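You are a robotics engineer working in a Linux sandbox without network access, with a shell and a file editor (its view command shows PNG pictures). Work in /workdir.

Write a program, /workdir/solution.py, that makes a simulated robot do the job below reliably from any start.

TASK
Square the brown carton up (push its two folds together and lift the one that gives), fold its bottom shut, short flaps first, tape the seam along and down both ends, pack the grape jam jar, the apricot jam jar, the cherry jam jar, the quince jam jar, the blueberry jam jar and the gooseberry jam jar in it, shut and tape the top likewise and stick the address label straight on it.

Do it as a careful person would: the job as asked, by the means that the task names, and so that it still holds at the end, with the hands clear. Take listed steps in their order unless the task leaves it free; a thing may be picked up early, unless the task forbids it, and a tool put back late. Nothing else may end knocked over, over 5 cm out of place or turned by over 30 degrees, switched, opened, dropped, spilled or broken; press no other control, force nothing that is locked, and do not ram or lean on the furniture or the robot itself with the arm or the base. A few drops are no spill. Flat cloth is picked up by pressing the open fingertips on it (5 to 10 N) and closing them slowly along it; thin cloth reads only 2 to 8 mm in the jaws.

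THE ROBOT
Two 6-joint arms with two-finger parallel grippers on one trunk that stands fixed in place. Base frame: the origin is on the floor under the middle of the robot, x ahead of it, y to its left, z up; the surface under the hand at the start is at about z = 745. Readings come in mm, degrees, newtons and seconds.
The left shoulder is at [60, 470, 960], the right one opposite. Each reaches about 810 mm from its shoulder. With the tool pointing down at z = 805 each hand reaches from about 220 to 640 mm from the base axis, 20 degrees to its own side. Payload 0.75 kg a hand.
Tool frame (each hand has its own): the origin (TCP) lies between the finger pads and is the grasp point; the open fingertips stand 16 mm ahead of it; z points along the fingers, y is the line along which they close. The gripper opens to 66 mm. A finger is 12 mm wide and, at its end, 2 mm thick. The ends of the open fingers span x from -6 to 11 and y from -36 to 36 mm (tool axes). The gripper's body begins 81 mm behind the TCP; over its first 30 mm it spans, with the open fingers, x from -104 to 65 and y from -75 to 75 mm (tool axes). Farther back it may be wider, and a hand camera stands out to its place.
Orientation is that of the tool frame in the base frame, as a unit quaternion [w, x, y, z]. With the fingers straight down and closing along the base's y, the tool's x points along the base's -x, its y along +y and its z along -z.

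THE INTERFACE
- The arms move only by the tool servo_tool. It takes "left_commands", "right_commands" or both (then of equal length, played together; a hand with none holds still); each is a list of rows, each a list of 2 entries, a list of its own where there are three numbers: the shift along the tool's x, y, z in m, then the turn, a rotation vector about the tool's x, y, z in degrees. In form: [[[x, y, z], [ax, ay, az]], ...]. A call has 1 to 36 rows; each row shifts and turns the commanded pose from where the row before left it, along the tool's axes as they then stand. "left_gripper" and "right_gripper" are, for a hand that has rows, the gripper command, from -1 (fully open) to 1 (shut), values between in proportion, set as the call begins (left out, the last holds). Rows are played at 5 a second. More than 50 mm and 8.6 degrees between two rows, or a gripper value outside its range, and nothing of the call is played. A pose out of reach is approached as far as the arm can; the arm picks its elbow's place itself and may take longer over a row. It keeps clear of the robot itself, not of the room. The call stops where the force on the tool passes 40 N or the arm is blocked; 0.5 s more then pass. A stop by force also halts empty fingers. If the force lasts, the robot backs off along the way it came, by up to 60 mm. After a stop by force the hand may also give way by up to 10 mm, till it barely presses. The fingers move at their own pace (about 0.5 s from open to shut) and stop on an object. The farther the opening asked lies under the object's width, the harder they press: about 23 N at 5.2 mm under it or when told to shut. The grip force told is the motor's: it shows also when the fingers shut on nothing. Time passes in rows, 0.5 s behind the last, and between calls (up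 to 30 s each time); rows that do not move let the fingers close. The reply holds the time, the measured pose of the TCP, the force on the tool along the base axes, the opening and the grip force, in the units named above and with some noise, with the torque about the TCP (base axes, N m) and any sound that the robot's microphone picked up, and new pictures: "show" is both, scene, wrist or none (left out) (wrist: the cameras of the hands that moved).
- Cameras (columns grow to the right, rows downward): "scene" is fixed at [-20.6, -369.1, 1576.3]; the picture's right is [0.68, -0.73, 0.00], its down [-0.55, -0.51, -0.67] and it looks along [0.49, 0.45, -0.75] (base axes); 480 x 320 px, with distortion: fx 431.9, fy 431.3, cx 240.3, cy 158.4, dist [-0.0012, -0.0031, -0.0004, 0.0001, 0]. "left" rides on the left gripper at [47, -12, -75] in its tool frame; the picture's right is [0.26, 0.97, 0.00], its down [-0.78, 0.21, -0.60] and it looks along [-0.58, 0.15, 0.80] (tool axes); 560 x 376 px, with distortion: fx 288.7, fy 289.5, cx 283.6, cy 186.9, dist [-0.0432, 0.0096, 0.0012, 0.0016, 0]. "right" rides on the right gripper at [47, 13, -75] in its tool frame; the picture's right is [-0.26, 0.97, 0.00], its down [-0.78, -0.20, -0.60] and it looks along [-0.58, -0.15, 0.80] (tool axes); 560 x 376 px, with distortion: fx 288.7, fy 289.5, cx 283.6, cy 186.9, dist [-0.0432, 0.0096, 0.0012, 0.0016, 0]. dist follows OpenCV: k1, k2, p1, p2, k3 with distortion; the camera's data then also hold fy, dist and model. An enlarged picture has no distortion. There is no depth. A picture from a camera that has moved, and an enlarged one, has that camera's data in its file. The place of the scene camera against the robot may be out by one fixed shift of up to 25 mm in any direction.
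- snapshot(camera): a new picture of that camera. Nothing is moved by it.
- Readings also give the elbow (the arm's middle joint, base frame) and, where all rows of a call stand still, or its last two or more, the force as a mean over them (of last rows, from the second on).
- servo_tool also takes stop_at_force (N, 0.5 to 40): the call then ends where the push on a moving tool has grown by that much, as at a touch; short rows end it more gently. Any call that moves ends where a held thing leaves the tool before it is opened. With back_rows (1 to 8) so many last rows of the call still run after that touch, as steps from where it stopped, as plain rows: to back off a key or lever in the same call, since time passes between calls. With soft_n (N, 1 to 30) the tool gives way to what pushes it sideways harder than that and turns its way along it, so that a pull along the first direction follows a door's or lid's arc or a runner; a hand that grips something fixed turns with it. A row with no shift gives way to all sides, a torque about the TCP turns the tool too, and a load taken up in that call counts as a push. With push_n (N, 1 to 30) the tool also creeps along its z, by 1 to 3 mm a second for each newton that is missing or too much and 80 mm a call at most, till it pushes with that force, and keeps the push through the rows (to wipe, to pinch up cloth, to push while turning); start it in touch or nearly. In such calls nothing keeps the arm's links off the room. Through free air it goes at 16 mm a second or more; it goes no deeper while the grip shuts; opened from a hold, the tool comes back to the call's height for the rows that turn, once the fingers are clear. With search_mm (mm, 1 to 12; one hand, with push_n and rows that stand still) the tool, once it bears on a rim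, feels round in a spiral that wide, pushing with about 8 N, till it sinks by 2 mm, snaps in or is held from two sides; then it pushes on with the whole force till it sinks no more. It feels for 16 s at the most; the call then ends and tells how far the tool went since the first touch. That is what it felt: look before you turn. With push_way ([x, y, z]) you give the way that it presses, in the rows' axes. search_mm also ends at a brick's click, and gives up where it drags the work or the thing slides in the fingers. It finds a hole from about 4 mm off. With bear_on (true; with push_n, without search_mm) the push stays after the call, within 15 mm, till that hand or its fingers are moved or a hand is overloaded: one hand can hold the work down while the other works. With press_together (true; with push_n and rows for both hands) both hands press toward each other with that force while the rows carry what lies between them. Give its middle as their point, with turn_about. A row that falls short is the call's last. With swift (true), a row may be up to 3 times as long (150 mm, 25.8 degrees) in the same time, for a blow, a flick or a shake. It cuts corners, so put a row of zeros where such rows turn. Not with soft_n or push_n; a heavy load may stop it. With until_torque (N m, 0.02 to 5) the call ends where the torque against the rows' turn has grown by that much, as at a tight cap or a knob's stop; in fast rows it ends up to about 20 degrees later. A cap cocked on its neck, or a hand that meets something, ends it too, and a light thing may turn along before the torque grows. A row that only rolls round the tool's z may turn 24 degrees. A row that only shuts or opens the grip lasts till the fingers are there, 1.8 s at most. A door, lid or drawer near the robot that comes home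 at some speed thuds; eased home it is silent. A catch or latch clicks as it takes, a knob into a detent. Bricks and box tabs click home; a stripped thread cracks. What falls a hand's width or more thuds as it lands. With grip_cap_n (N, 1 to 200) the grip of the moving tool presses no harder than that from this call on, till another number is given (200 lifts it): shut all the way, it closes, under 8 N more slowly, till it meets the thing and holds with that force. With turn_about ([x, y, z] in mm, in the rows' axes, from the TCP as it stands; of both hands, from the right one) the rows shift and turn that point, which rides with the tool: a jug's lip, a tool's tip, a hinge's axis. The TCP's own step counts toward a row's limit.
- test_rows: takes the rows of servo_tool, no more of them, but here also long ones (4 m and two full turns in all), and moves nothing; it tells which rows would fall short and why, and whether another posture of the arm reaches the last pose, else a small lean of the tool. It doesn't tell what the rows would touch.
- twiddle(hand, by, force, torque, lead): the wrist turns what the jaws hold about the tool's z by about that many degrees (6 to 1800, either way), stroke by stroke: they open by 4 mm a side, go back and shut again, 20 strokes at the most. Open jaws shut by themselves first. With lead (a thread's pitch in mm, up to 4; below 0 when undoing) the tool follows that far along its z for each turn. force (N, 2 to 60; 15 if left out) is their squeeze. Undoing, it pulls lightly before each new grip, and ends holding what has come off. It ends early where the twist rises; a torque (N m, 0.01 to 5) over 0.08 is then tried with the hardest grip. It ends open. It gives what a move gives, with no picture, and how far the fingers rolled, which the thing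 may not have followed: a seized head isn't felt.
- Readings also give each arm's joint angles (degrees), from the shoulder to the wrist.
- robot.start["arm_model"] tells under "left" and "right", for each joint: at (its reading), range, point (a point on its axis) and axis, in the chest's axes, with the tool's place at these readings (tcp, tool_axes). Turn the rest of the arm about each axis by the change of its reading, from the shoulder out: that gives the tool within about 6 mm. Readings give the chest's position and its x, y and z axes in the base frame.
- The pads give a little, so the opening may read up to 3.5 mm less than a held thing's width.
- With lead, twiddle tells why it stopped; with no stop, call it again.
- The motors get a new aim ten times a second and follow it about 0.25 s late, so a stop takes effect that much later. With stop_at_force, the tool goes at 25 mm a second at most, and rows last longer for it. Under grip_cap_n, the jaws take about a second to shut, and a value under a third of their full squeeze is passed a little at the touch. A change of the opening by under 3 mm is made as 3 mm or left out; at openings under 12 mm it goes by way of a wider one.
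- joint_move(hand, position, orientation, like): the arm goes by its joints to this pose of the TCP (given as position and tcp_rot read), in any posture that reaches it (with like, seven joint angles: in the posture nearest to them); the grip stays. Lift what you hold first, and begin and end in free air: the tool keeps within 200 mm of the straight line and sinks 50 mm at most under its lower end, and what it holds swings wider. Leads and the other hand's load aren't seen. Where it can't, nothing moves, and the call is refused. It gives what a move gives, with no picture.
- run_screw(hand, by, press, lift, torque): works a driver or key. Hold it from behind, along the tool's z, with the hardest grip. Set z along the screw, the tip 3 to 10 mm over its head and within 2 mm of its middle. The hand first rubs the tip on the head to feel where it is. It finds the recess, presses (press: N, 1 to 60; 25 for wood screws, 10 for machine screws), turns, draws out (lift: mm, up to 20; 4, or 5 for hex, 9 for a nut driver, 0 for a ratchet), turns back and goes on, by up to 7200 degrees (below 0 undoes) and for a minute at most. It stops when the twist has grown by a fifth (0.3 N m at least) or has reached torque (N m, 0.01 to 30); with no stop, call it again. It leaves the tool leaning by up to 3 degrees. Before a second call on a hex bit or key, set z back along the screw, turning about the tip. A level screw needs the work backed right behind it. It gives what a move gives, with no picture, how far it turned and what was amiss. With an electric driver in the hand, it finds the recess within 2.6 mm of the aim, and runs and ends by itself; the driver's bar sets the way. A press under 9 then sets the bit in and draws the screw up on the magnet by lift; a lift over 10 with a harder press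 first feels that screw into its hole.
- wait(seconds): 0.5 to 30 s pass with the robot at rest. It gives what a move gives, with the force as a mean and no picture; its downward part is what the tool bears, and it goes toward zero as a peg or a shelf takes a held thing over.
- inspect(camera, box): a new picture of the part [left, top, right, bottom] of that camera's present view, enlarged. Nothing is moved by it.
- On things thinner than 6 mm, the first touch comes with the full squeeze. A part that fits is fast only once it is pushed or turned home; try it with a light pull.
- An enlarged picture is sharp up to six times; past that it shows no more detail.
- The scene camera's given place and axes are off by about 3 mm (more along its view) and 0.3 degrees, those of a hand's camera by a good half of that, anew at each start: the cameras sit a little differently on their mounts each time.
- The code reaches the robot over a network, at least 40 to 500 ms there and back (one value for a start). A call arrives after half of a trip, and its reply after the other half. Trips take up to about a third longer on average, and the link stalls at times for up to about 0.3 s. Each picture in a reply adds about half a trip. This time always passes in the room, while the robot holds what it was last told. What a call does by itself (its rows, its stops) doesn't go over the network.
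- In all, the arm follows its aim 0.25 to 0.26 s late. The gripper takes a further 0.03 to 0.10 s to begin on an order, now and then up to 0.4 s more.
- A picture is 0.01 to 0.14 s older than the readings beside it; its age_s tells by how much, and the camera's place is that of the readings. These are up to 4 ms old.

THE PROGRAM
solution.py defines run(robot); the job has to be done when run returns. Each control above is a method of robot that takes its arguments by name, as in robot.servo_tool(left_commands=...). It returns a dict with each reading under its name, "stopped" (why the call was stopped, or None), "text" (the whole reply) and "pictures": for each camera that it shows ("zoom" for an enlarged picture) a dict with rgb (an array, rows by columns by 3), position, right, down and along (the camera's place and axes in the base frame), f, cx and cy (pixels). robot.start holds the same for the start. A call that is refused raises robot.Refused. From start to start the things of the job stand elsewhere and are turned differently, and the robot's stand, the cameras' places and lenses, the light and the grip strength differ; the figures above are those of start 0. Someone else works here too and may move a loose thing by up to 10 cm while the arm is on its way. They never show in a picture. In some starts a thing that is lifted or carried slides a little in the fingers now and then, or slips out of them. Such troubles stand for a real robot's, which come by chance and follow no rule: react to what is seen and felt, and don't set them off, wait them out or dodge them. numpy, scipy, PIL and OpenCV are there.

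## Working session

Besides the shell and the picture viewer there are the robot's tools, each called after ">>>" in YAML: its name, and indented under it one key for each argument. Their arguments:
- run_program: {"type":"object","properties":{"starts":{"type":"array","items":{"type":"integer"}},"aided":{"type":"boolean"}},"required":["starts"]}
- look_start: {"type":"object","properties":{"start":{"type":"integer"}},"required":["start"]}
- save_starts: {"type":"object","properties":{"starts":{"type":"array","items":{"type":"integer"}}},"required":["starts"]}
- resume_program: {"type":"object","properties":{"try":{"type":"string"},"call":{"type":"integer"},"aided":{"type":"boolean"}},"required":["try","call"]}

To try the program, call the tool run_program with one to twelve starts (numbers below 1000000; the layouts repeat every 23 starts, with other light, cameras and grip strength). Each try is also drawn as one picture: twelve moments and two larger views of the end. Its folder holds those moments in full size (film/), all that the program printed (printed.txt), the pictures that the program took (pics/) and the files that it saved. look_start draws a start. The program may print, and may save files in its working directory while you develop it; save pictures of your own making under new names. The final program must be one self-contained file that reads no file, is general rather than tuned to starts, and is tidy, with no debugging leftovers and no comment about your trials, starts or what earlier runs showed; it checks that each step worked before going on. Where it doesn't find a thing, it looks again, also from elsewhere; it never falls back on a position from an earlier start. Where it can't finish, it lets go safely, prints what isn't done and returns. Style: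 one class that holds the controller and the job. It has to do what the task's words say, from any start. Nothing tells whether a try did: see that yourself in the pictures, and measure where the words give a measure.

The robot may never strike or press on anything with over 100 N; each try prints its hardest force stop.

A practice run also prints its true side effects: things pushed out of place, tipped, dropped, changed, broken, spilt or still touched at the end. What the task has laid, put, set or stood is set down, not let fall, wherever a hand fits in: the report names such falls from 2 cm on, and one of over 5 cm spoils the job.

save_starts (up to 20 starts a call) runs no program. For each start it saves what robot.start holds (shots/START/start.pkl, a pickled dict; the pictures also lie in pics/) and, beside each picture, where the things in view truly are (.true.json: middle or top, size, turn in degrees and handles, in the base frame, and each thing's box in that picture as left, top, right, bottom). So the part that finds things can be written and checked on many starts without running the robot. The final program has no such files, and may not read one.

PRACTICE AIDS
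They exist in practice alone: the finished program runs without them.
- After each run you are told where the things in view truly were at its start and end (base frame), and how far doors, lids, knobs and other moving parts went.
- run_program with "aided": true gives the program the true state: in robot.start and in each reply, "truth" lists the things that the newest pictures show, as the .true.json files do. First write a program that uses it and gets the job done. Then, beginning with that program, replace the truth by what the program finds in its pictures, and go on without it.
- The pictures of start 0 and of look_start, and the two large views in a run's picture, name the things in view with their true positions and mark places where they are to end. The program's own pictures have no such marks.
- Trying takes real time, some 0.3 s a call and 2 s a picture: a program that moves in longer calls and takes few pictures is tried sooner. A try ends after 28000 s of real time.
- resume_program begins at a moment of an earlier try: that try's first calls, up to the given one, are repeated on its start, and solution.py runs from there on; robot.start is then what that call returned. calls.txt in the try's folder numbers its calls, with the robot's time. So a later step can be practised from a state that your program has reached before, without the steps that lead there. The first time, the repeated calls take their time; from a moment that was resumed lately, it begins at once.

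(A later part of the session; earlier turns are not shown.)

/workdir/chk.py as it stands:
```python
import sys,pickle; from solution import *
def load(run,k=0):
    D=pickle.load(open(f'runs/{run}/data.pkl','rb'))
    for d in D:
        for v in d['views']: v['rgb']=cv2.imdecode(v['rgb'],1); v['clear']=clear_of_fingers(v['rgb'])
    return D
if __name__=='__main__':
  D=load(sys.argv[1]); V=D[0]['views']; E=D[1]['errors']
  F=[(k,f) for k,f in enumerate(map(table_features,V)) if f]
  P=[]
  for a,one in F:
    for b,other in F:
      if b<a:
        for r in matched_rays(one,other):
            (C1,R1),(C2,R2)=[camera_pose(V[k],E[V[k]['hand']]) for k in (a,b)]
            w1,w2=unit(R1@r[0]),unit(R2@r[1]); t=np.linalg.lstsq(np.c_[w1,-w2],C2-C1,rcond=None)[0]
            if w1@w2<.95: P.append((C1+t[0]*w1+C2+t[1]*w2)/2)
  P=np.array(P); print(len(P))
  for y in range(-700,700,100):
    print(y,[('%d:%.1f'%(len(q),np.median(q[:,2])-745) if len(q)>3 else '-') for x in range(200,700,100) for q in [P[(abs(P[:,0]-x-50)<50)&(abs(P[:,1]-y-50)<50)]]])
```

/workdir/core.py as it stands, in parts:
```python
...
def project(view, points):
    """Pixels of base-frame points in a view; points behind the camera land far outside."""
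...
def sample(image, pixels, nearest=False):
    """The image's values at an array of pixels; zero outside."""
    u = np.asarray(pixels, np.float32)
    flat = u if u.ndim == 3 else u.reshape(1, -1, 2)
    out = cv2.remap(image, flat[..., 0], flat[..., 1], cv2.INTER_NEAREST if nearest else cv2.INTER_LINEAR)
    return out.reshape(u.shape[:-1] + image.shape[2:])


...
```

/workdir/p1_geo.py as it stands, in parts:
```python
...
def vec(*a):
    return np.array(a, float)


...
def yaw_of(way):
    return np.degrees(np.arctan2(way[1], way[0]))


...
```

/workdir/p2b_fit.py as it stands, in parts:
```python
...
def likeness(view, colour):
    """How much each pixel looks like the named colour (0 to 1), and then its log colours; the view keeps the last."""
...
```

```bash
cd /workdir && sed -n 520,1019p p5_job.py; cat pr_j.py
```

```text
        self.check_gun()
        self.go("right", *[self.taping(*key) for key in TAPE_WAY])
        self.check_gun()

    def bear_gun(self, seat):
        point, R = seat_of(seat)
        self.seat, self.load["right"] = seat, (GUN_MASS, (GUN_CENTRE - point) @ R, (skin(GUN, 30) - point) @ R)

    def see_gun(self):
        """See how the gun sits in the jaws now."""
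        seat, support = fit_seat(self.view("right"))
        self.note_seat(seat, support)
        if borne_out(support) > 0.17:
            self.bear_gun(seat)

    def check_gun(self):
        self.see_gun()
        if abs(self.seat - GRASP).max() > 9:
            raise RuntimeError("the tape gun has slid in the jaws")
        self.plan_taping()

    def put_gun(self):
        """Lay the gun back where it was first taken, or as near as the arm gets with it as it sits in the jaws."""
        def way(place):
            return [ahead(self.resting_gun(place, 70, 18)), self.resting_gun(place, 25), self.resting_gun(place)]

        def score(place):
            return min(self.suits("right", way(place), [])[0], gaps(skin(bulk("tape gun", place)), self.fixed()[1:]).min() - 12)

        self.see_gun()
        place, _ = best([self.gun_home + vec(on, 0, turn) for on in (0, 18, 32) for turn in (0, 12, -12)], score, -9)
        if np.linalg.norm((self.aim("right")[0] - way(place)[0][0])[:2]) > 20:
            self.go("right", *way(place))
            self.see_gun()
        _, above, pose = way(place)
        self.move("right", above)
        self.move("right", pose, step=4)
        self.release("right")
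        self.put("tape gun", place)
        self.gun_home = None
        self.move("right", pose, pose, pose)
        self.grip("right", 56)
        self.draw_off("right")

    def run_tape(self, press):
        """Roll tape up the far wall, along the seam and down the near wall, and cut it there.

        On the far wall the gun stands steep, or its side plate would keep the roller off. On the near one it gives in
        the jaws, and the hand follows up.
        """
        (M, u, v), (point, R) = self.upright(), seat_of(self.seat)
        spot, shift = (ROLLER - point) @ R, np.zeros(3)

        def roll(*keys, step=6, push=None, give=0):
            self.move("right", *[self.taping(*key, shift + give) for key in keys], step=step, turn=3, about=spot,
                      push=None if push is None else push[0] * u + push[1] * EZ)
            self.note_roller(M + 50.25 * EZ + shift, u)

        self.heard = ""
        for harder in range(3):
            roll((135, 25, -19), (130, -35, -18), step=15, push=(0, 0))
            roll((121, -35, -14), (116, -35, -13), step=3)
            wall = self.bear("right", -(7 + harder) * u, spot)
            roll((116, -10, -13), step=4, give=wall)
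            if "rip" in self.heard:
                break
            self.note("NO RIP")
            roll((130, -10, -18), push=(0, 0))
        else:
            roll((135, 50, -19))
            raise RuntimeError("the tape doesn't stick to the carton")
        shift += wall
        roll((116, 4, -16), (109, 16, -19), step=4, push=(-1, 0))
        roll((92, 17, -19), (92, 12, -19), step=4, push=(0, 0))
        shift += self.bear("right", -12 * EZ, spot)
        roll((50, 12, -19), step=8)
        self.hold_aside(M, u, v)
        roll((-40, 12, -25), (-95, 12, -40), step=10)
        roll((-108, 12, -45), step=4, push=(-2, -8))
        roll((-122, 8, -48), (-126, -4, -51), step=4, push=(0, 0))
        roll((-122, -14, -55), (-116, -14, -55), step=2)
        shift += self.bear("right", 6 * u, spot, 6)
        give = np.zeros(3)
        for height in (-22, -31, -40):
            give += self.bear("right", press * u, spot, max(0, 18 - give @ u))
            self.note("  give", round(give @ u))
            roll((-116, height, -55), step=4, give=give)
        for farther in (0, 2, 4):
            roll((-115, -42 - farther, -48), (farther / 2 - 114, -42 - farther, farther - 36), push=(6, 0), give=give / 2)
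            if "snap" in self.heard:
                break
            self.note("NO SNAP")
        roll((-126, -38, -36), push=(0, 0))
        roll((-136, -10, -36), (-140, 30, -30))
        self.note("heard", self.heard)
        self.shift("left", 60 * EZ, push=0 * EZ)
        roll((-100, 55, -28), (0, 55, -25), (135, 50, -19), step=20)

    def hold_aside(self, M, u, v):
        """The left hand leaves the seam and holds the carton down beside it."""
        def pressing(roll, height):
            return tips_at(M + 52 * v - 15 * u + (HINGE[0] + 5 + height) * EZ, frame(slant(-v, 45), y=roll * u))

        side = self.plan("left", pressing, [(1,), (-1,)], [(50,), (0,)])
        self.move("left", *[moved(self.aim("left"), by) for by in (15 * EZ, 60 * EZ - 30 * u + 60 * v)],
                  step=12, push=0 * EZ)
        self.go("left", side(50), side(0))
        self.move("left", side(0), step=8)
        self.move("left", side(-1), side(-1), push=-25 * EZ)

    def taped(self):
        """Look at the shut carton from both ends: does tape run along the seam and down them?"""
        M, u, v = self.upright()
        top, seams, walls = M + (HINGE[0] + BOARD / 2) * EZ, [], []

        def covered(points):
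            pixels = project(view, points[:, None] + vec(-50, -42, 42, 50, -10, 0, 10)[:, None] * v)
            yellow = sample(likeness(view, "card"), pixels)[..., 3]
            return np.median(yellow[:, 4:], 1) - np.median(yellow[:, :4], 1) > 0.15

        for hand in HANDS:
            end = SIDE[hand] * u
            view = self.look(hand, top + 80 * end, yaw_of(-end) - 30 * SIDE[hand], (45, 55), (280, 240))
            self.park(hand)
            seams.append(covered(top + np.arange(-88, 89, 8)[:, None] * u))
            walls.append(covered(top + (LONG + BOARD) * end - np.arange(10, 31, 5)[:, None] * EZ).mean())
            self.note_views("taped", [view])
        self.note("  tape", np.any(seams, 0).mean(), walls)
        return np.any(seams, 0).mean() > 0.9 and min(walls) > 0.7

    def close_end(self, empty):
        """Shut the upper flaps and tape them; a strip that falls short gets another over it, up to three."""
        while not (self.strips[empty] and is_shut(self.box) and self.taped()):
            self.find_carton(self.box, *[changed(self.box, upper=SPRUNG)] * bool(is_shut(self.box)))
            if self.strips[empty] >= 3:
                if not is_shut(self.box):
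                    raise RuntimeError("the tape doesn't hold the flaps")
                self.undone.append("taping down both ends")
                return
            self.centre(not empty)
            self.shut_flaps(empty)
            self.mark("shut%d" % empty)
            self.tape_end(empty)

    def tape_end(self, empty):
        self.seat = GRASP
        self.plan_taping()
        self.persist(self.take_gun, partial(self.let_go, "right"))
        self.run_tape(7 + self.strips[empty])
        self.strips[empty] += 1
        self.put_gun()
        self.find_carton()

    # ------------------------------------------------------------------ turning over

    def righting(self, lying):
        """A hand and its poses that stand the carton from its side on its shut end, and how well they suit."""
        end, walls = self.at_work(lying), plates(lying)[:4]

        def score(option):
            poses = carrying(lying, end, 5, 2, 0, *option[1:])
            return min(self.suits(option[0], poses, width=50)[0], self.suits(option[0], poses[:2], walls, 50)[0] + 10)

        option, value = best(product(HANDS, (30, 15, 0, -15, -30), (30, 22), (1, -1)), score)
        self.note("righting", option, round(value))
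        return option and (option[0], carrying(lying, end, 5, 2, 0, *option[1:]), end), value

    def tip_over(self):
        """Lift the carton by its end walls near an upper edge, and lay it on its side as it swings round."""
        M, _, v = self.upright()
        yaw, corner = self.box[2], M - 56 * v + 34 * EZ

        def lying(x, y, turned):
            return carton(x, y, turned, 90, 180 - self.box[4], lower=SHUT)

        def keys(x, y, turned):
            end, across = vec(x, y, TABLE + 129.5) + 34 * heading(turned + 90), heading(turned + 90)
            return [(corner + 40 * EZ, yaw, -25, 15), (corner, yaw, -25, 8), (corner, yaw, -25, 0),
                    (corner + 25 * EZ, yaw, -25, 0), (end - 80 * across + 80 * EZ, turned, -25, 0)] + [
                (end - 80 * (1 - t) * across + 80 * (1 - t**1.6) * EZ, turned, 15 - 25 * t, 0)
                for t in np.linspace(0, 1, 7)] + [(end, turned, -10, 4), (end + 50 * EZ, turned, -20, 20)]

        def planned(*place):
            return {hand: self.choose(hand, partial(tipping, hand), [(1,), (-1,)], keys(*place)) for hand in HANDS}

        def score(place):
            value = gaps(outline(lying(*place)), self.fixed()).min()
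            if value > 0:
                value = min(value, *[found[1] for found in planned(*place).values()])
            return min(value, self.righting(lying(*place))[1]) if value > 0 else value - 20

        places = sorted(product((380, 365, 395, 350), range(-55, 86, 20), (-60, -50, -70, -80)),
                        key=lambda place: abs(place[0] - 380) + abs(place[1] - M[1] - 5) + 2 * abs(place[2] + 60))
        place, value = best(places, score, enough=6)
        self.note("TIP", place, round(value))
        self.clasp({hand: found[0] for hand, found in planned(*place).items()}, keys(*place),
                   [(3, 4, 6), (4, 5, 10), (5, 12, 10)])
        self.find_carton(lying(*place), self.box)

    def turn_over(self):
        """From whatever state the carton has got to, stand it on its taped end."""
        if self.box[3] < 45 and not is_shut(self.box, lower=True):
            self.centre()
            self.tip_over()
        if self.box[3] > 45:
            found, value = self.righting(self.box)
            if value < -8:
                raise RuntimeError("no hand reaches the lying carton's flap")
            self.carry(*found)
        if self.box[3] > 45 or not is_shut(self.box, lower=True):
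            raise RuntimeError("the carton hasn't turned over")

    # ------------------------------------------------------------------ packing

    def spread_flaps(self):
        """Bend the short flaps outward, to make room for the hand."""
        self.upright()

        def rolling(flap, farthest, lean, roll, share, back=0):
            return backed(pinching(self.box, flap, -share * farthest, 29, 0, lean, roll), back)

        hands = {hand: self.plan(hand, partial(rolling, 2 - SIDE[hand]), product((55, 45), (0, -15, 15, -30, 30, -45), (1, -1)),
                                 [(0, 60), (0,), (0.5,), (1,), (0.55, 50)]) for hand in HANDS}
        self.go_both(hands, [(0, 60), (1,)])
        self.confirm()
        self.move_both(hands, (0,), grip=44)
        self.move_both(hands, (0,), (0,), (0,), grip=0)
        self.move_both(hands, *zip(np.linspace(0.1, 1, 10)), pushes=dict.fromkeys(HANDS, -3 * EZ))
        self.move_both(hands, *zip(np.linspace(0.9, 0.55, 5)), pushes=dict.fromkeys(HANDS, 0 * EZ))
        self.move_both(hands, (0.55,), (0.55,), grip=30)
        self.move_both(hands, (0.55, 55))
        self.find_carton(changed(self.box, upper=(0, -27, 0, -27)))

    def spare_places(self, name):
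        """Level places on the jars' board and beside it, where this jar would be clear of everything; the roomiest first."""
        (x, y, yaw), blocks = self.places["board"], self.fixed(name, "board") + plates(self.box)
        places = [vec(x, y, TABLE + 10 * (abs(across) < 90)) + along * heading(yaw) + across * heading(yaw + 90)
                  for along in (0, -45, 45, -90, 90) for across in (0, -45, 45, -145, 145)]
        room = gaps(np.array(places) + 30 * EZ, blocks)
        return [places[k] for k in np.argsort(-room.clip(0, 80), kind="stable") if room[k] > 45 and places[k][1] < 540]

    def turn_jar(self, name, middle, yaws, last):
        """Take a jar leaning toward one of the yaws, and set it down with that side under it.

        If the arm has no room for that, the jar is only moved to where it has.
        """
        blocks, places = self.fixed(name) + plates(self.box), self.spare_places(name)[:8]

        def poses(yaw, lean, roll, turn, place, swing):
            rest = JAR_HEIGHT / 2 if last and turn else JAR_RADIUS
            take, leave = across_jar(middle, yaw, lean, roll), across_jar(place + (rest - 2) * EZ, yaw + swing, lean - turn, roll)
            return [backed(take, 70), take, moved(take, 85 * EZ), moved(leave, 85 * EZ), leave, backed(leave, 70)]

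        def score(option):
            (yaw, _, roll, turn, place, swing), value = option, self.suits("left", poses(*option), blocks)[0]
            if value > -5 and not (last and turn):
                value = min(value, self.suits("left", [across_jar(place + 25 * EZ, yaw + swing, 45, roll)], blocks)[0])
            return value

        for turn, leans in ((90, (45, 35, 55)), (0, (0, 20, -20, -45)))[:1 + last]:
            takes = [take for take in product(yaws, leans, (1, -1))
                     if self.suits("left", [backed(across_jar(middle, *take), 70), across_jar(middle, *take)], blocks)[0] > -3]
            option, value = best([(*take, turn, place, swing) for place in places
                                  for swing in (0, 45, -45, 90, -90, 135, -135) for take in takes[:6]], score, 4)
            if value > -5:
                break
        else:
            raise RuntimeError(f"the left hand has no room to stand the {name} jam jar up")
        self.note("QUARTER", option, round(value))
        way = poses(*option)
        self.go("left", *way)
        self.move("left", backed(way[1], 40))
        self.settle("left")
        self.move("left", way[1], step=8)
        self.grip_jar(name, way[1:-1])
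        self.move("left", *way[2:4], moved(way[4], 15 * EZ))
        self.move("left", way[4], step=4)
        self.release("left")
        self.put(name, option[4] + JAR_HEIGHT * EZ)
        self.grip("left", 66)
        self.move("left", way[5], step=12)
        return option

    def grip_jar(self, name, way):
        if not 40 < self.grip("left", 0) < 56:
            raise RuntimeError(f"the jaws missed the {name} jam jar")
        self.load["left"] = 0.15, vec(0, 0, 30), NO_LOAD[2]
        self.way_back["left"] = partial(self.retrace, "left", way)

    def stand_jar(self, name):
        """Find a jar that may have fallen, and stand it upright, a quarter turn at a time."""
        for _ in range(5):
            state = self.find_jar(name)
            if state[4] == 0:
                return
            self.turn_jar(name, jar_middle(state), [state[2] + 180] if state[4] == 90 else range(0, 360, 30), state[4] == 90)
        raise RuntimeError(f"the {name} jam jar won't stand")

    def pack(self, name):
        """Lift a jar from where it stands, and stand it in its place in the carton."""
        along, across = SLOTS[JARS.index(name)]
        self.centre(name != JARS[0])
        if min(self.box[6], self.box[8]) > -15:
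            self.spread_flaps()
        self.find("left", name, yaw_of(self.places[name] - self.arm["left"][1]))
        others = self.fixed(name)

        def lid(height=0):
            M, u, v = self.upright()
            place = M + np.interp(height, (80, 170), (62 * along, 31 * along - 31)) * u + 31 * across * v
            return vec(*place[:2], TABLE + (7.5 if along else 3.5) + JAR_HEIGHT + height)

        def in_carton(pitch, lean, height):
            _, u, v = self.upright()
            return tips_at(lid(height) - 14 * EZ, rot(u, lean * across) @ rot(v, -pitch) @ frame(-EZ, x=-across * v))

        def at_jar(pitch, lean, turn, height):
            inward = (self.arm["left"][1] - self.places[name]) * (1, 1, 0)
            inward *= np.interp(height, (80, 170), (0, max(0, 1 - 520 / np.linalg.norm(inward))))
            return tips_at(self.places[name] + inward + (height - 14) * EZ, rot(EZ, turn) @ in_carton(pitch, lean, 0)[1])

        def poses(*option):
            return [*[at_jar(*option, height) for height in (45, 0, 80, 170)],
                    *[in_carton(*option[:2], height) for height in (170, 80, 0)]]

        if np.linalg.norm(self.places[name] - lid()) > 14:
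            options = product((11 * along, 11 * along + 5), (10, 16, 21), sorted(range(-170, 181, 10), key=abs))
            option, value = best(options, lambda option: self.suits("left", poses(*option), others)[0], 5)
            self.note("PACK", option, round(value))
            if value < -8:
                raise RuntimeError(f"the left hand has no room to pack the {name} jam jar")
            jar, slot = partial(at_jar, *option), partial(in_carton, *option[:2])
            self.go("left", *poses(*option))
            self.places[name] = self.confirm_thing("left", name)
            self.move("left", jar(20))
            self.settle("left")
            self.move("left", jar(0), step=8)
            self.grip_jar(name, poses(*option)[1:])
            self.move("left", jar(20), step=8)
            self.move("left", jar(80), jar(170), slot(170), step=30)
            self.box = self.confirm("right")
            self.move("left", slot(80))
            self.settle("left")
            self.move("left", slot(15), step=12)
            self.move("left", slot(-2), step=4)
            self.release("left")
            self.put(name, lid())
            self.grip("left", 57)
            self.move("left", slot(80), slot(105), step=15)
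            self.note_jars()
            self.confirm_thing("left", name)
            self.move("left", slot(150), step=15)
        self.things.pop(name)

    # ------------------------------------------------------------------ label

    def stick_label(self):
        """Peel the label off its feeder, lay it along the carton's top and wipe it down."""
        M, u, v = self.upright()
        self.find("right", "label", self.places["label"][2] + 20, least=0.55, rises=(70, 60), distances=(260, 300))
        middle, way = vec(*self.places["label"][:2], LABEL_LEVEL), heading(self.places["label"][2])

        def taking(turn, lean, roll, along, height):
            R = frame(slant(rot(EZ, turn) @ way, lean), x=roll * np.cross(EZ, way))
            return tips_at(middle + (along - LABEL_LENGTH / 2) * way + height * EZ, R)

        def laying(turn, lean, roll, along, height):
            R = rot(v, 5) @ rot(EZ, yaw_of(u) - yaw_of(way)) @ taking(turn, lean, roll, 0, 0)[1]
            return tips_at(self.on_label(along, height), R)

        def wiping(lean, turn, roll, along, height):
            return tips_at(self.on_label(along, height + 2), frame(slant(rot(EZ, turn) @ -v, lean), y=roll * v))

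        def poses(option):
            return [taking(*option, *key) for key in ((-40, 15), (13, 0), (25, 125))] + [
                laying(*option, *key) for key in ((-18, 110), (-41, 24), (-85, 35))]

        def score(option):
            return min(self.suits("right", poses(option)[:3], self.fixed("label") + plates(self.box), 30)[0],
                       self.suits("right", poses(option), self.fixed("label"), 30)[0])

        option, value = best(product((15, 30, 0, 45, 60), (65, 55), (-1, 1)), score, 1)
        self.note("LABEL", option, round(value))
        if value < -8:
            raise RuntimeError("the right hand has no room at the label")
        take, lay = partial(taking, *option), partial(laying, *option)
        wipe = self.plan("left", wiping, product((30, 20, 10), (0, 20, -20, 40), (1, -1)),
                         [(50, 110), (45, 0), (-50, 0)], width=0)
        self.go("right", *poses(option))
        self.move("right", take(-15, 3), step=10, grip=26)
        self.confirm_thing("right", "label")
        self.settle("right")
        self.move("right", take(13, 0), step=6)
        self.grip("right", 0)
        self.move("right", take(13, 15), take(16, 35), take(22, 60), take(25, 125), step=5)
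        self.way_back["right"] = partial(self.retrace, "right", [take(13, 0), take(16, 35), take(25, 125), lay(-18, 110)])
        self.box = self.confirm("left")
        self.move("right", lay(-18, 110))
        self.go("left", wipe(50, 110), wipe(45, 0), wipe(-50, 0))
        self.move("right", lay(-18, 80))
        self.release("right")
        self.move("right", *[lay(*key) for key in ((-18, 62), (-27, 50), (-36, 36), (-41, 24))], step=5)
        self.move("left", wipe(45, 12), grip=0)
        self.move("left", wipe(45, -1), step=4, push=-8 * EZ)
        self.move("left", wipe(10, -1), step=8)
        self.grip("right", 14)
        self.move("right", lay(-55, 22), lay(-85, 35), step=5)
        self.shift("right", 60 * EZ - 80 * EY)
        self.move("left", wipe(-50, -1), step=8)
        self.shift("left", 100 * EZ, push=0 * EZ)

    def on_label(self, along, height):
        """A point over the line on the carton's top along which the label is to lie."""
        M, u, v = self.upright()
        return M + along * u - 25 * v + (HINGE[0] + BOARD / 2 + height) * EZ

    def labelled(self):
        """Does the label lie on the carton's top?"""
        middle = self.on_label(0, 0)
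        place, support = locate([self.view(hand) for hand in HANDS], "white", partial(label_shape, height=middle[2]),
                                vec(*middle[:2], self.box[2]), (10, 10, 6), 48, range(-30, 31, 6))
        self.note_label(place, support)
        if borne_out(support) > 0.4 and abs(place[2] - self.box[2]) > 10:
            self.undone.append("getting the label straight")
        return borne_out(support) > 0.4

    def label(self):
        if not self.labelled():
            self.stick_label()
            self.find_carton()
            if not self.labelled():
                raise RuntimeError("the label isn't on the carton")

    # ------------------------------------------------------------------ the job

    def retrace(self, hand, poses):
        """Bring what the hand holds back along the way that it came."""
        poses = line(poses[0], poses, 10)
        here = np.argmin([np.linalg.norm(p - self.aim(hand)[0]) for p, _ in poses])
        self.move(hand, *poses[here::-1], push=0 * EZ)

    def draw_off(self, hand):
        ways = [moved(backed(self.aim(hand), back), up * EZ) for back, up in ((55, 22), (0, 55), (35, 0))]
        ways = [way for way in ways if behind(way) < max(0, behind(self.aim(hand))) + 1]
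        way, value = best(ways, lambda way: self.suits(hand, [self.aim(hand), way], [], q=self.q[hand])[0], -4)
        if value > -12:
            self.move(hand, way, step=12)

    def let_go(self, *hands):
        """Put back what the hands hold, open them, and draw them off the work."""
        for hand in hands or HANDS:
            if hand in self.way_back:
                with suppress(RuntimeError):
                    self.shift(hand, 15 * EZ, push=0 * EZ)
                self.way_back[hand]()
                self.release(hand)
            self.grip(hand, self.last[hand + "_gripper_width"] + 25, push=0 * EZ)
            self.draw_off(hand)

    def recover(self):
        self.let_go()
        if "unseen" not in self.things:
            self.find_carton(thorough=True)

    def persist(self, step, recover, tries=7):
        """Do a step; after trouble, recover and try it again."""
        for attempt in range(tries):
            try:
                if attempt:
                    recover()
                return step()
            except (RuntimeError, self.robot.Refused) as trouble:
                print("Trouble:", trouble)
                self.note_trouble(trouble)
        raise RuntimeError("it failed too often")

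    def steps(self):
        return [("finding the things", self.find_things),
                ("squaring the carton up", self.set_up),
                ("shutting and taping its bottom", partial(self.close_end, True)),
                ("turning it over", self.turn_over),
                *[(f"packing the {name} jam jar", partial(self.pack, name)) for name in JARS],
                ("shutting and taping its top", partial(self.close_end, False)),
                ("sticking the label on", self.label)]

    def work(self):
        steps = self.steps()
        with suppress(RuntimeError):
            while steps:
                self.persist(steps[0][1], self.recover)
                steps.pop(0)
        for ending in [self.let_go] * bool(steps) + [partial(self.park, hand) for hand in HANDS]:
            with suppress(RuntimeError, self.robot.Refused):
                ending()
        self.undone += [name for name, _ in steps]
        print("Not done: " + "; ".join(self.undone) if self.undone else "The parcel is done.")


def run(robot):
    Packer(robot).work()

class JarTest(Dev):
    def steps(s):
        def one(name, twice, rng):
            s.stage = name; s.note('==', name, twice)
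            s.find('left', name, yaw_of(s.places[name] - s.arm['left'][1]))
            o = s.turn_jar(name, s.places[name] - JAR_HEIGHT/2*EZ, rng.permutation(12)*30+rng.uniform(0, 30), False)
            if twice: o = s.turn_jar(name, o[4] + 25*EZ, [o[0]+o[5]], True)
            s.note('  MEANT', o[4].round(), 'yaw', round(wrap(o[0]+o[5])), 'tilt', 180 if twice else 90)
        def safe(*a):
            try: one(*a)
            except RuntimeError as e: s.note('NO TOPPLE', e); s.let_go()
        rng = np.random.default_rng(int(s.robot.start['left_position'][0]*10)); out = [('find', s.find_things)]; k0 = rng.integers(2)
        for k, name in enumerate(JARS): out += [('topple', partial(safe, name, (k+k0) % 2, rng)), ('stand', partial(s.stand_jar, name))]
        return out
    def recover(s): s.let_go()
Dev = JarTest
MAXTROUBLE = 10
```

```bash
cd /workdir && cat t66.py; cat dev2.py | sed -n 1,171p | cut -c1-220
```

```text
from vt import *
ims=[]; SETS=[]
for k in (0,2,5,9,13,20):
    D=prep(f'128_start{k}'); cur=None
    for d in D:
        if d['kind']!='jar': continue
        if d['k']==1: cur=dict(run=k,name=d['name'],views=[],true=None,places=d['places'],things=d['things']); SETS.append(cur)
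        v=d['views'][0]; v.pop('truth',0); cur['views'].append(v); cur['true']=d['true'] or cur['true']
pickle.dump(SETS,open('/tmp/jars.pkl','wb')); seen=set()
for S in SETS:
    t=S['true']
    if t and t['tilt']>170 and (S['run'],S['name']) not in seen:
        seen.add((S['run'],S['name']))
        for v in S['views'][:2]:
            c=project(v,vec(*t['centre'])).astype(int).clip(-200,700)
            ims.append(cv2.resize(cv2.copyMakeBorder(v['rgb'][...,::-1],300,500,300,300,0)[c[1]+300-45:c[1]+300+45,c[0]+300-42:c[0]+300+42][::-1,::-1],None,fx=1.8,fy=1.8,interpolation=cv2.INTER_CUBIC))
            cv2.putText(ims[-1],f"{S['run']} {S['name']}",(3,14),0,0.45,(255,255,0),1)
print(len(SETS),[(S['true'] or {}).get('tilt') for S in SETS])
mont(ims,8,1,'v/m.png')


from scipy.optimize import least_squares
import resource, pickle, traceback, copy, time, os, sys
np.set_printoptions(precision=1, suppress=True, linewidth=250)
WALLS = ('front', 'right', 'back', 'left')
def short(t): return t['name'].replace('brown carton ', '').replace(' jam jar', '')
def true_tube(T):
    """middle, axes (u, n, w) and skew from truth parts"""
    def res(x):
        K = rot(x[3:6]); u, n, w = K.T; s = u*cos(x[6]) + n*sin(x[6]); A = x[:3] - 100*u - 70*s
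        P = [A, A+200*u, A+200*u+140*s, A+140*s, A]; o = []
        for k, name in enumerate(WALLS):
            d = unit(P[k+1]-P[k]); m = np.cross(w, d); c = (P[k]+P[k+1])/2 - 1.75*m
            t = T.get('brown carton' if k == 0 else name+' wall')
            if t: o += list(c - t['centre'])
            if t and k: o += list(30*(w - t['axis'])) + [2*((180-x[6] if k == 2 else x[6]) - t['now'])]
            for e, sg in (('bottom', 1), ('top', -1)):
                t = T.get(f'{name} {e} flap')
                if t:
                    pv = c + sg*HINGE[k % 2]*w
                    o += list(pv - t['pivot']) + list(.5*(pv + 35.5*(sg*w*cos(t['now']) + m*sin(t['now'])) - t['centre'])) + list(30*(-sg*d - t['axis']))
        return np.array(o)
    if len(res(np.zeros(7))) < 15: return None
    for v in ([90,0,0], [0,0,0], [180,0,0], [-90,0,0], [0,0,120], [0,170,0], [60,60,60]):
        s = least_squares(res, np.r_[350, 0, 800, v, 60], max_nfev=60)
        if np.sqrt(np.mean(s.fun**2)) < 1.5: return s.x[:3], rot(s.x[3:6]), s.x[6]
def true_state(T, guess):
    fit = true_tube(T)
    if fit is None: return None
    M, K, th = fit; G = rot(EZ, guess[2]) @ rot(EX, guess[3]); out = []
    for S, order, flip in (((1,1,1), (0,1,2,3), 0), ((-1,-1,1), (2,3,0,1), 0), ((1,-1,-1), (2,1,0,3), 1), ((-1,1,-1), (0,3,2,1), 1)):
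        A = K*S; yaw = yaw_of(A[:, 0]); roll = np.degrees(np.arctan2(A[2, 1], A[2, 2]))
        fl = [T.get(f'{WALLS[k]} {e} flap', {}).get('now', guess[5+4*i+j]) for i, e in enumerate(('top', 'bottom') if flip else ('bottom', 'top')) for j, k in enumerate(order)]
        out.append((np.trace(G.T @ A), vec(*M[:2], guess[2]+wrap(yaw-guess[2]), roll, 180-th if flip else th, *fl), M[2], np.degrees(np.arcsin(A[2, 0]))))
    return max(out, key=lambda o: o[0])[1:]
def fmt(s): return ' '.join(f'{x:.0f}' for x in s[:2]) + ' y%.1f r%.0f k%.1f [' % tuple(s[2:5]) + ' '.join(f'{x:.0f}' for x in s[5:9]) + '|' + ' '.join(f'{x:.0f}' for x in s[9:]) + ']'
class Dev(Packer):
    SKIP = ('robot', 'last', 'f', 'LOG', 'ST', 'n', 'DATA', 'fresh', 't0', 'last_view', 'troubles', 'stage', 'surveyed', 'way_back')
    def __init__(s, robot):
        s.f = open('log.txt', 'w'); s.LOG = []; s.ST = {}; s.n = 0; s.T = {}; s.fresh = {}; s.DATA = []; s.stage = ''; s.quiet = 0; s.troubles = 0; s.t0 = time.time()
        s.dry = getattr(robot, 'dry', False) is True
        super().__init__(robot); s.absorb(robot.start)
        if 'RESUME' in globals() and not s.dry:
            s.n, S = pickle.load(open('/workdir/runs/'+RESUME[0]+'/st.pkl', 'rb'))[RESUME[1]]; s.__dict__.update(S)
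            if 'AT' in globals():
                s.n = AT[0]; s.box = carton(*AT[1])
                for h in HANDS: s.resync(h)
                s.find_carton()
    def absorb(s, r):
        if r.get('truth') is not None and r.get('pictures'):
            s.fresh = {short(t): t for t in r['truth']}
            for n, t in s.fresh.items():
                if n in s.T and (n in JARS or n in ('red tape gun', 'label feeder', 'jam jar board', 'jam parcel leaflet')) and not s.way_back and t['centre'][2] < 790 and s.T[n]['centre'][2] < 790 and np.linalg.norm(vec
            s.T.update(s.fresh)
    def mark(s, name):
        s.ST[name] = (s.n, copy.deepcopy({k: v for k, v in s.__dict__.items() if k not in s.SKIP and not callable(v)}))
        pickle.dump(s.ST, open('st.pkl', 'wb')); s.note('MARK', name, 'call', s.n, 't%.0f' % s.last['t'], 'cpu%.0f' % time.process_time(), 'mb%d' % (resource.getrusage(0).ru_maxrss/1024))
    def note(s, *a):
        if str(a[0]) != 'choose' or not s.quiet: print(*a, file=s.f, flush=True)
    def opening(s, *a):
        s.quiet += 1; r = super().opening(*a); s.quiet -= 1; return r
    def choose(s, *a, **k):
        s.quiet += 1; r = super().choose(*a, **k); s.quiet -= 1; return r
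    def plan(s, hand, *a, **k):
        maker, value = s.choose(hand, *a, **k)
        if value < 8: s.note('  PLAN', hand, sys._getframe(1).f_code.co_name, round(value), [x for x in maker.args if np.ndim(x) == 0])
        if value < -8: raise RuntimeError(f"the {hand} hand has no room")
        return maker
    def call(s, tool, **a):
        r = super().call(tool, **a); s.n += 1; s.absorb(r)
        if tool in ('servo_tool', 'joint_move') and not s.dry:
            hands = [h for h in HANDS if h+'_commands' in a or a.get('hand') == h]
            o = f"{s.n} {sys._getframe(1).f_code.co_name[0]}{s.where()}"
            for h in hands: o += f" |{h[0]} {s.measured(h)[0].round()} e{s.lag(h).round(1)} F{np.array(r[h+'_ft_force']).round()} w{r[h+'_gripper_width']:.0f}"
            if r.get('stopped'): o += ' STOP ' + r['stopped'][:130]
            if 'out of reach' in r['text']: o += ' TEXT ' + r['text'][r['text'].find('out of reach')-20:][:260].replace('\n', ' ')
            if r.get('heard'): o += ' HEARD ' + str(r['heard'])
            s.note('.' + ' '.join(o.replace('. ', ' ').replace('.]', ']').replace('-0 ', '0 ').replace('-0]', '0]').split()).replace('[ ', '['))
        return r
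    def where(s):
        f = sys._getframe(2)
        while f.f_code.co_name in ('play', 'move', 'swing', 'go', 'shift', 'grip', 'move_both', 'go_both', 'call', 'roll'): f = f.f_back
        return f' {f.f_code.co_name}:{f.f_lineno}'
    def view(s, hand):
        if s.dry: return {'hand': hand}
        v = super().view(hand); v['truth'] = s.fresh; v['n'] = s.n; v['arms'] = {h: (s.arm[h], s.read_joints(h)+s.errors[h][:6], s.last[h+'_gripper_width']) for h in HANDS}
        s.last_view = v; return v
    def scene(s):
        s.call('snapshot', camera='scene'); return s.fresh
    def keep(s, kind, views, **k):
        s.DATA.append(dict(kind=kind, stage=s.stage, n=s.n, views=[{**{k: x for k, x in v.items() if k not in ('colour', 'likeness')}, 'rgb': cv2.imencode('.png', v['rgb'])[1], 'clear': None} for v in views], things=copy
    def truth_of(s, views):
        T = {}
        for v in views: T.update(v['truth'])
        return T
    def aided(s): return s.robot.start.get('truth') is not None or bool(s.T)
    def note_box(s, views, guesses, x, support):
        true = None; by = sys._getframe(1).f_code.co_name
        if s.aided(): true = true_state({**s.scene(), **s.truth_of(views)}, x); true = true and true[0]
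        s.keep('carton', views, guesses=list(guesses), true=true, by=by, found=x)
        e = '' if true is None else ' err ' + ' '.join('%.0f' % v for v in (x-true)[:9])
        bad = true is not None and (abs(x-true)[:5].max() > 6 or abs(x-true)[5:9].max() > 12) or borne_out(support) < 0.55
        s.note('  BOX' if by == 'find_carton' else '  CONF' if bad else '.conf', fmt(x), '%.2f/%d' % (borne_out(support), len(support)) + (e if bad or by == 'find_carton' else ''))
    def note_views(s, kind, views): s.keep(kind, views, box=s.box)
    def note_sight(s, name, x, support):
        t = s.T.get({'tape gun': 'red tape gun', 'label': 'address label'}.get(name, name)); e = ''
        if t and name not in ('board', 'leaflet'):
            true = vec(*t['handles'][0][:2], t['yaw']) if name == 'tape gun' else vec(*t['centre'][:2], t['yaw']+90 if name == 'label' else t['centre'][2]+28.5)
            e = 'err ' + ' '.join('%.0f' % v for v in x-true)
        by = sys._getframe(2).f_code.co_name; quiet = by in ('sight_all', '<listcomp>') or (borne_out(support) > .5 and (not e or abs(x-true).max() < 7))
        if by not in ('sight_all', '<listcomp>'): s.keep('sight', [s.last_view], name=name, found=x, true=t, by=by)
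        s.note('.see' if quiet else '  SEE', by, name, ' '.join('%.0f' % v for v in x), '%.2f/%d' % (borne_out(support), len(support)), e)
    def note_jar(s, name, views, x, support):
        t = s.fresh.get(name) if s.aided() else None
        s.keep('jar', views[-1:], name=name, found=x, true=t, k=len(views), places=dict(s.places))
        s.note('  JAR', name, len(views), jar_middle(x).round(), 'yaw %.0f tilt %.0f' % (x[2], x[4]), '%.2f/%d' % (borne_out(support), len(support)), *(('err', (jar_middle(x)-t['centre']).round(), 'true tilt', t['tilt'],
    def note_seat(s, seat, support):
        s.keep('seat', [s.last_view], found=seat); g = s.aided() and s.scene().get('red tape gun'); e = ''
        if g:
            p, R = s.measured('right'); H = (vec(*g['handles'][0])-p) @ R; d = down(0, -34) @ ((vec(*g['centre'])-p) @ R - H)
            pitch = 34 + np.degrees(np.arctan2(-d[2], d[0])); e = 'true %s %.1f' % ((-down(0, -pitch) @ H).round(), pitch)
        s.note('  seat', seat, '%.2f' % borne_out(support), e)
    def note_trouble(s, e):
        s.note('TROUBLE', '/'.join(f'{x.name}:{x.lineno}' for x in traceback.extract_tb(e.__traceback__)[1:][-4:]), str(e)[:150], 'call', s.n); s.note_state()
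        s.troubles += 1
        if s.troubles >= globals().get('MAXTROUBLE', 8): raise KeyError('enough')
    def note_state(s):
        if not s.aided() or s.box is None: return
        t = true_state(s.scene(), s.box); s.note('.state' if sys._getframe(1).f_code.co_name != 'note_trouble' else '  state', 'none' if t is None else fmt(t[0]) + ' z%.0f p%.0f' % (t[1]-TABLE, t[2]))
    def survey(s):
        views = super().survey(); s.surveyed = views; return views
    def find_things(s):
        try: super().find_things()
        finally: s.keep('survey', s.__dict__.pop('surveyed', []), errors=copy.deepcopy(s.errors), true=dict(s.T))
    def note_roller(s, top, u):
        g = s.aided() and s.scene().get('red tape gun')
        if not g: return
        grasp = seat_of(s.seat)
        H, C = vec(*g['handles'][0]), vec(*g['centre']); p, R = s.measured('right'); Z = R @ grasp[1].T @ EZ; d = unit(C-H); Z = unit(Z-d*(d@Z))
        X = rot(Z, -10.4) @ d; P = C + 141.5*X - 51*np.cross(Z, X); A = np.c_[u, np.cross(EZ, u), EZ]; P0 = p + R @ grasp[1].T @ (ROLLER - grasp[0])
        t = true_state(s.fresh, s.box); T = top if t is None else vec(*t[0][:2], t[1]+50.25)
        s.note('.   roller', ((P-T) @ A).round(), 'vs model', ((P-P0) @ A).round(), 'box', ((T-top) @ A).round())
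    def note_jars(s):
        if not s.aided(): return
        s.view('left'); M, u, w = s.upright()
        s.note('.jars', *[f"{n[:3]}{((vec(*t['centre'])-vec(*M[:2], TABLE)) @ np.c_[u, w, EZ]).round().astype(int).tolist()}t{t['tilt']}" for n, t in s.fresh.items() if n in JARS and np.linalg.norm(t['centre']-M) < 110])
    def note_label(s, place, support):
        M, u, w = s.upright(); s.keep('label', [s.last_view], box=s.box, found=place)
        o = ('  label', ((vec(*place[:2], 0)-M) @ np.c_[u, w]).round(), round(place[2]-s.box[2]), '%.2f' % borne_out(support))
        if s.aided():
            s.scene(); L = s.T['address label']
            o += ('true', ((vec(*L['centre'])-M) @ np.c_[u, w, EZ]).round(), 'yaw', round(wrap(L['yaw']+90-s.box[2])), 'tilt', L['tilt'], L['foot_top_z'])
        s.note(*o)
    def steps(s):
        steps = list(enumerate(super().steps()))
        if 'RESUME' in globals():
            first = RESUME[1]
            if isinstance(first, str): first = 2 if first == 'shut1' else 10; steps[first] = (first, ('tape', lambda e=first == 2, once=[1]: (once and once.pop() and s.tape_end(e), s.close_end(e))))
            steps = steps[first:]
        def wrapped(k, name, step):
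            if s.stage != name: s.stage = name; s.note('==', k, name); s.mark(k)
            if k >= globals().get('UNTIL', 99): raise KeyError('until')
            step()
        return [(name, partial(wrapped, k, name, step)) for k, (name, step) in steps]
def run(robot):
    b = Dev(robot)
    try: b.work(); b.note('END t%.0f calls %d real %.0f cpu %.0f' % (b.last['t'], b.n, time.time()-b.t0, time.process_time()))
    except Exception as e: b.note('EXC', '/'.join(f'{x.name}:{x.lineno}' for x in traceback.extract_tb(e.__traceback__)[2:]), repr(e)); print('EXC', b.stage, repr(e))
    pickle.dump(b.DATA, open('data.pkl', 'wb'))
    return b
```

View /workdir/v/m.png

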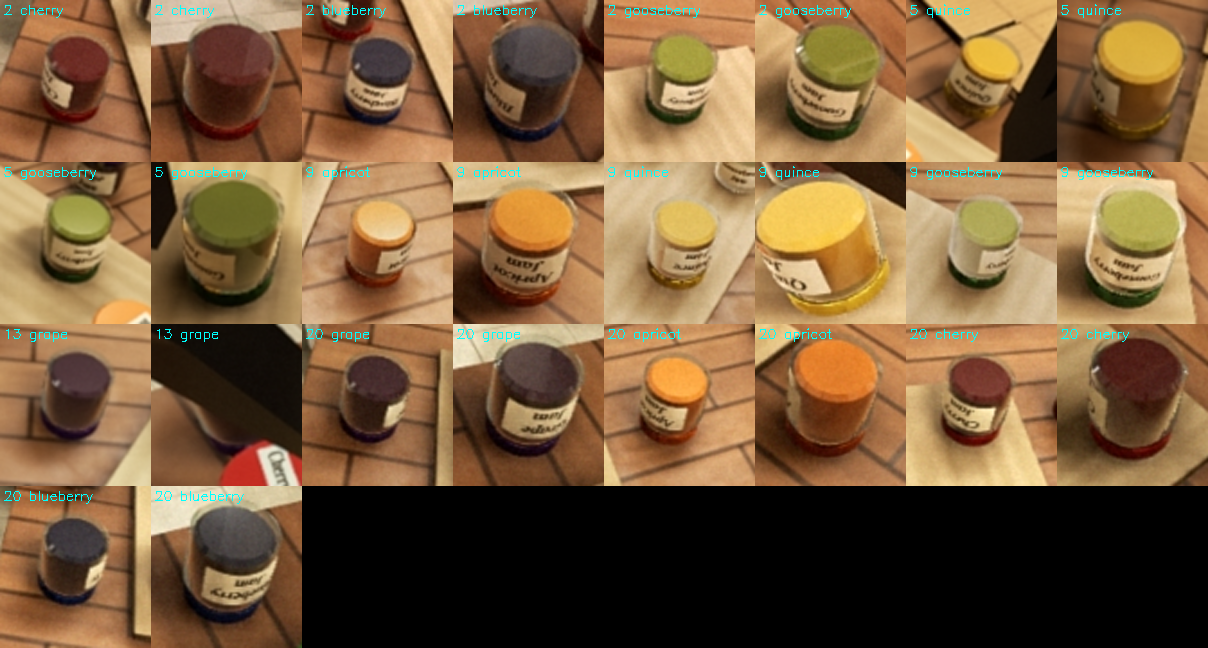

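```bash
cd /workdir && cat vt.py | head -30 | cut -c1-240; cat > t67.py <<'E'
from vt import *
import sys
S=pickle.load(open('/tmp/jars.pkl','rb'))
for s in S:
    t=s['true']
    if t and t['tilt']>170:
        c=vec(*t['centre']); o=[]
        for v in s['views'][:3]:
            px=project(v,c+vec(0,0,24)+np.mgrid[-8:9:4,-8:9:4,:1].reshape(3,-1).T)
            if sample(v['clear'],px,True).all():
                L=sample(likeness(v,s['name']),px).mean(0); o.append('%.2f l%.1f h%.0f d%.2f'%(L[0],L[1],yaw_of(L[2:]),np.hypot(*L[2:])))
        print(s['run'],s['name'],c.round(),len(s['views']),' | '.join(o))
E
python3 t67.py
```

```text
"""vision test helpers"""
from chk import *; from mont import mont
import time
def prep(run):
    D=load(run); V=D[0]['views']; E=D[1]['errors']
    for v in V: v['C'],v['R']=camera_pose(v,E[v['hand']])
    tint={h:table_tint([v for v in V if v['hand']==h]) for h in HANDS}
    for d in D:
        for v in d['views']: v['tint']=tint[v['hand']]; v['arm']=arm_blocks(*v['arms'][HANDS[v['hand']=='left']][:2])
    return D
def others(d):
    A=d['views'][0]['arms']; return [PLATFORM][:0]+[b for n,bl in d['things'].items() if n!='leaflet' for b in bl]+[b for h in HANDS for b in arm_blocks(*A[h][:2])[:4]+arm_blocks(*A[h][:2])[5:]]
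def drawn(v,sheets,oth=(),base=None,sc=1):
    im=(v['rgb'][...,::-1] if base is None else base).copy(); im=cv2.resize(im,None,fx=sc,fy=sc,interpolation=cv2.INTER_CUBIC)
    i,e,a,o=seen_edges(v['C'],sheets,list(oth))
    for p,k in zip(project(v,e),o): cv2.circle(im,tuple(int(round((c+.5)*sc-.5)) for c in p),1,(255,0,0) if k else (0,255,0),-1)
    return im[::-1,::-1].copy()
def surv(k):
    V=pickle.load(open(f'surv/{k}.pkl','rb'))[0]; T=pickle.load(open(f'truth/{k}.pkl','rb'))
    tint={h:table_tint([v for v in V if v['hand']==h]) for h in HANDS}
    for v in V: v['tint']=tint[v['hand']]; v['arm']=[]
    return V,T
2 cherry [435. 489. 773.] 3 1.00 l4.3 h12 d0.81 | 1.00 l4.3 h12 d0.62 | 0.69 l4.9 h17 d0.35
2 cherry [436. 490. 773.] 6 1.00 l4.4 h10 d0.81 | 1.00 l4.4 h12 d0.60 | 0.62 l5.1 h17 d0.31
2 cherry [436. 490. 773.] 6 1.00 l4.3 h11 d0.82 | 1.00 l4.3 h12 d0.61 | 0.49 l5.2 h19 d0.27
2 cherry [436. 490. 773.] 6 1.00 l4.4 h11 d0.82 | 1.00 l4.4 h12 d0.60 | 0.56 l5.1 h18 d0.30
2 cherry [436. 490. 773.] 6 1.00 l4.4 h10 d0.82 | 1.00 l4.4 h12 d0.61 | 0.55 l5.0 h19 d0.30
2 blueberry [351. 456. 773.] 6 0.00 l4.2 h-44 d0.16 | 0.00 l4.4 h-10 d0.09 | 0.00 l4.3 h-33 d0.13
2 blueberry [351. 456. 773.] 6 0.00 l4.2 h-45 d0.15 | 0.00 l4.5 h-10 d0.08 | 0.00 l4.4 h-31 d0.12
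2 blueberry [351. 456. 773.] 6 0.00 l4.2 h-43 d0.15 | 0.00 l4.4 h-13 d0.09 | 0.00 l4.3 h-32 d0.13
2 blueberry [351. 456. 773.] 6 0.00 l4.3 h-44 d0.15 | 0.00 l4.5 h-11 d0.08 | 0.00 l4.3 h-32 d0.13
2 blueberry [351. 456. 773.] 5 0.00 l4.1 h-43 d0.16 | 0.00 l4.4 h-8 d0.09 | 0.00 l4.4 h-24 d0.12
2 gooseberry [572. 386. 783.] 3 0.00 l5.1 h89 d0.85 | 0.00 l5.0 h88 d0.94 | 0.00 l5.1 h89 d0.85
5 quince [300.  68. 773.] 4 1.00 l5.4 h80 d0.98 | 1.00 l5.3 h79 d0.91 | 1.00 l5.5 h82 d0.92
5 gooseberry [360. 184. 783.] 6 0.18 l5.2 h93 d0.57 | 0.11 l4.7 h92 d0.84 | 0.14 l5.2 h92 d0.63
5 gooseberry [360. 184. 783.] 5 0.18 l5.2 h93 d0.57 | 0.12 l4.7 h92 d0.87 | 0.14 l5.0 h92 d0.93
9 apricot [296. 324. 773.] 4 0.58 l5.4 h60 d0.54 | 1.00 l5.3 h65 d1.11 | 1.00 l5.3 h67 d1.11
9 quince [389. 380. 783.] 6 0.37 l5.4 h71 d0.75 | 0.44 l5.4 h72 d0.85 | 0.56 l5.4 h73 d0.88
9 quince [389. 380. 783.] 6 0.37 l5.4 h71 d0.75 | 0.47 l5.3 h72 d0.86
9 quince [389. 380. 783.] 6 0.35 l5.4 h71 d0.75 | 0.45 l5.4 h72 d0.86 | 0.55 l5.4 h73 d0.88
9 gooseberry [527. 337. 783.] 3 0.00 l5.2 h79 d0.68 | 0.00 l5.2 h80 d0.76 | 0.00 l5.2 h80 d0.75
13 grape [524. 369. 773.] 6 0.42 l4.3 h-20 d0.32
13 grape [524. 369. 773.] 6 0.42 l4.2 h-20 d0.33
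13 grape [524. 369. 773.] 6 0.41 l4.2 h-20 d0.33
13 grape [524. 369. 773.] 6 0.43 l4.2 h-21 d0.33
13 grape [524. 369. 773.] 6 0.40 l4.2 h-20 d0.33
13 grape [524. 369. 773.] 6 0.42 l4.2 h-20 d0.33
13 grape [524. 369. 773.] 6 0.41 l4.2 h-20 d0.33
20 grape [494. 441. 773.] 5 0.00 l4.1 h22 d0.54 | 0.00 l4.4 h39 d0.44 | 0.00 l4.5 h34 d0.46
20 apricot [539. 149. 773.] 4 1.00 l5.4 h66 d1.14 | 1.00 l5.2 h61 d1.35 | 1.00 l5.4 h69 d1.37
20 cherry [537. 249. 783.] 3 0.47 l4.5 h28 d0.86 | 0.55 l4.0 h27 d1.00 | 0.79 l4.4 h24 d1.00
20 blueberry [359. 442. 773.] 6 0.00 l4.2 h40 d0.23 | 0.00 l4.4 h56 d0.28 | 0.00 l4.2 h40 d0.23
20 blueberry [359. 442. 773.] 6 0.00 l4.2 h41 d0.23 | 0.00 l4.4 h57 d0.28 | 0.00 l4.3 h42 d0.23
20 blueberry [359. 442. 773.] 5 0.00 l4.2 h40 d0.23 | 0.00 l4.5 h58 d0.28 | 0.00 l4.3 h41 d0.23
```

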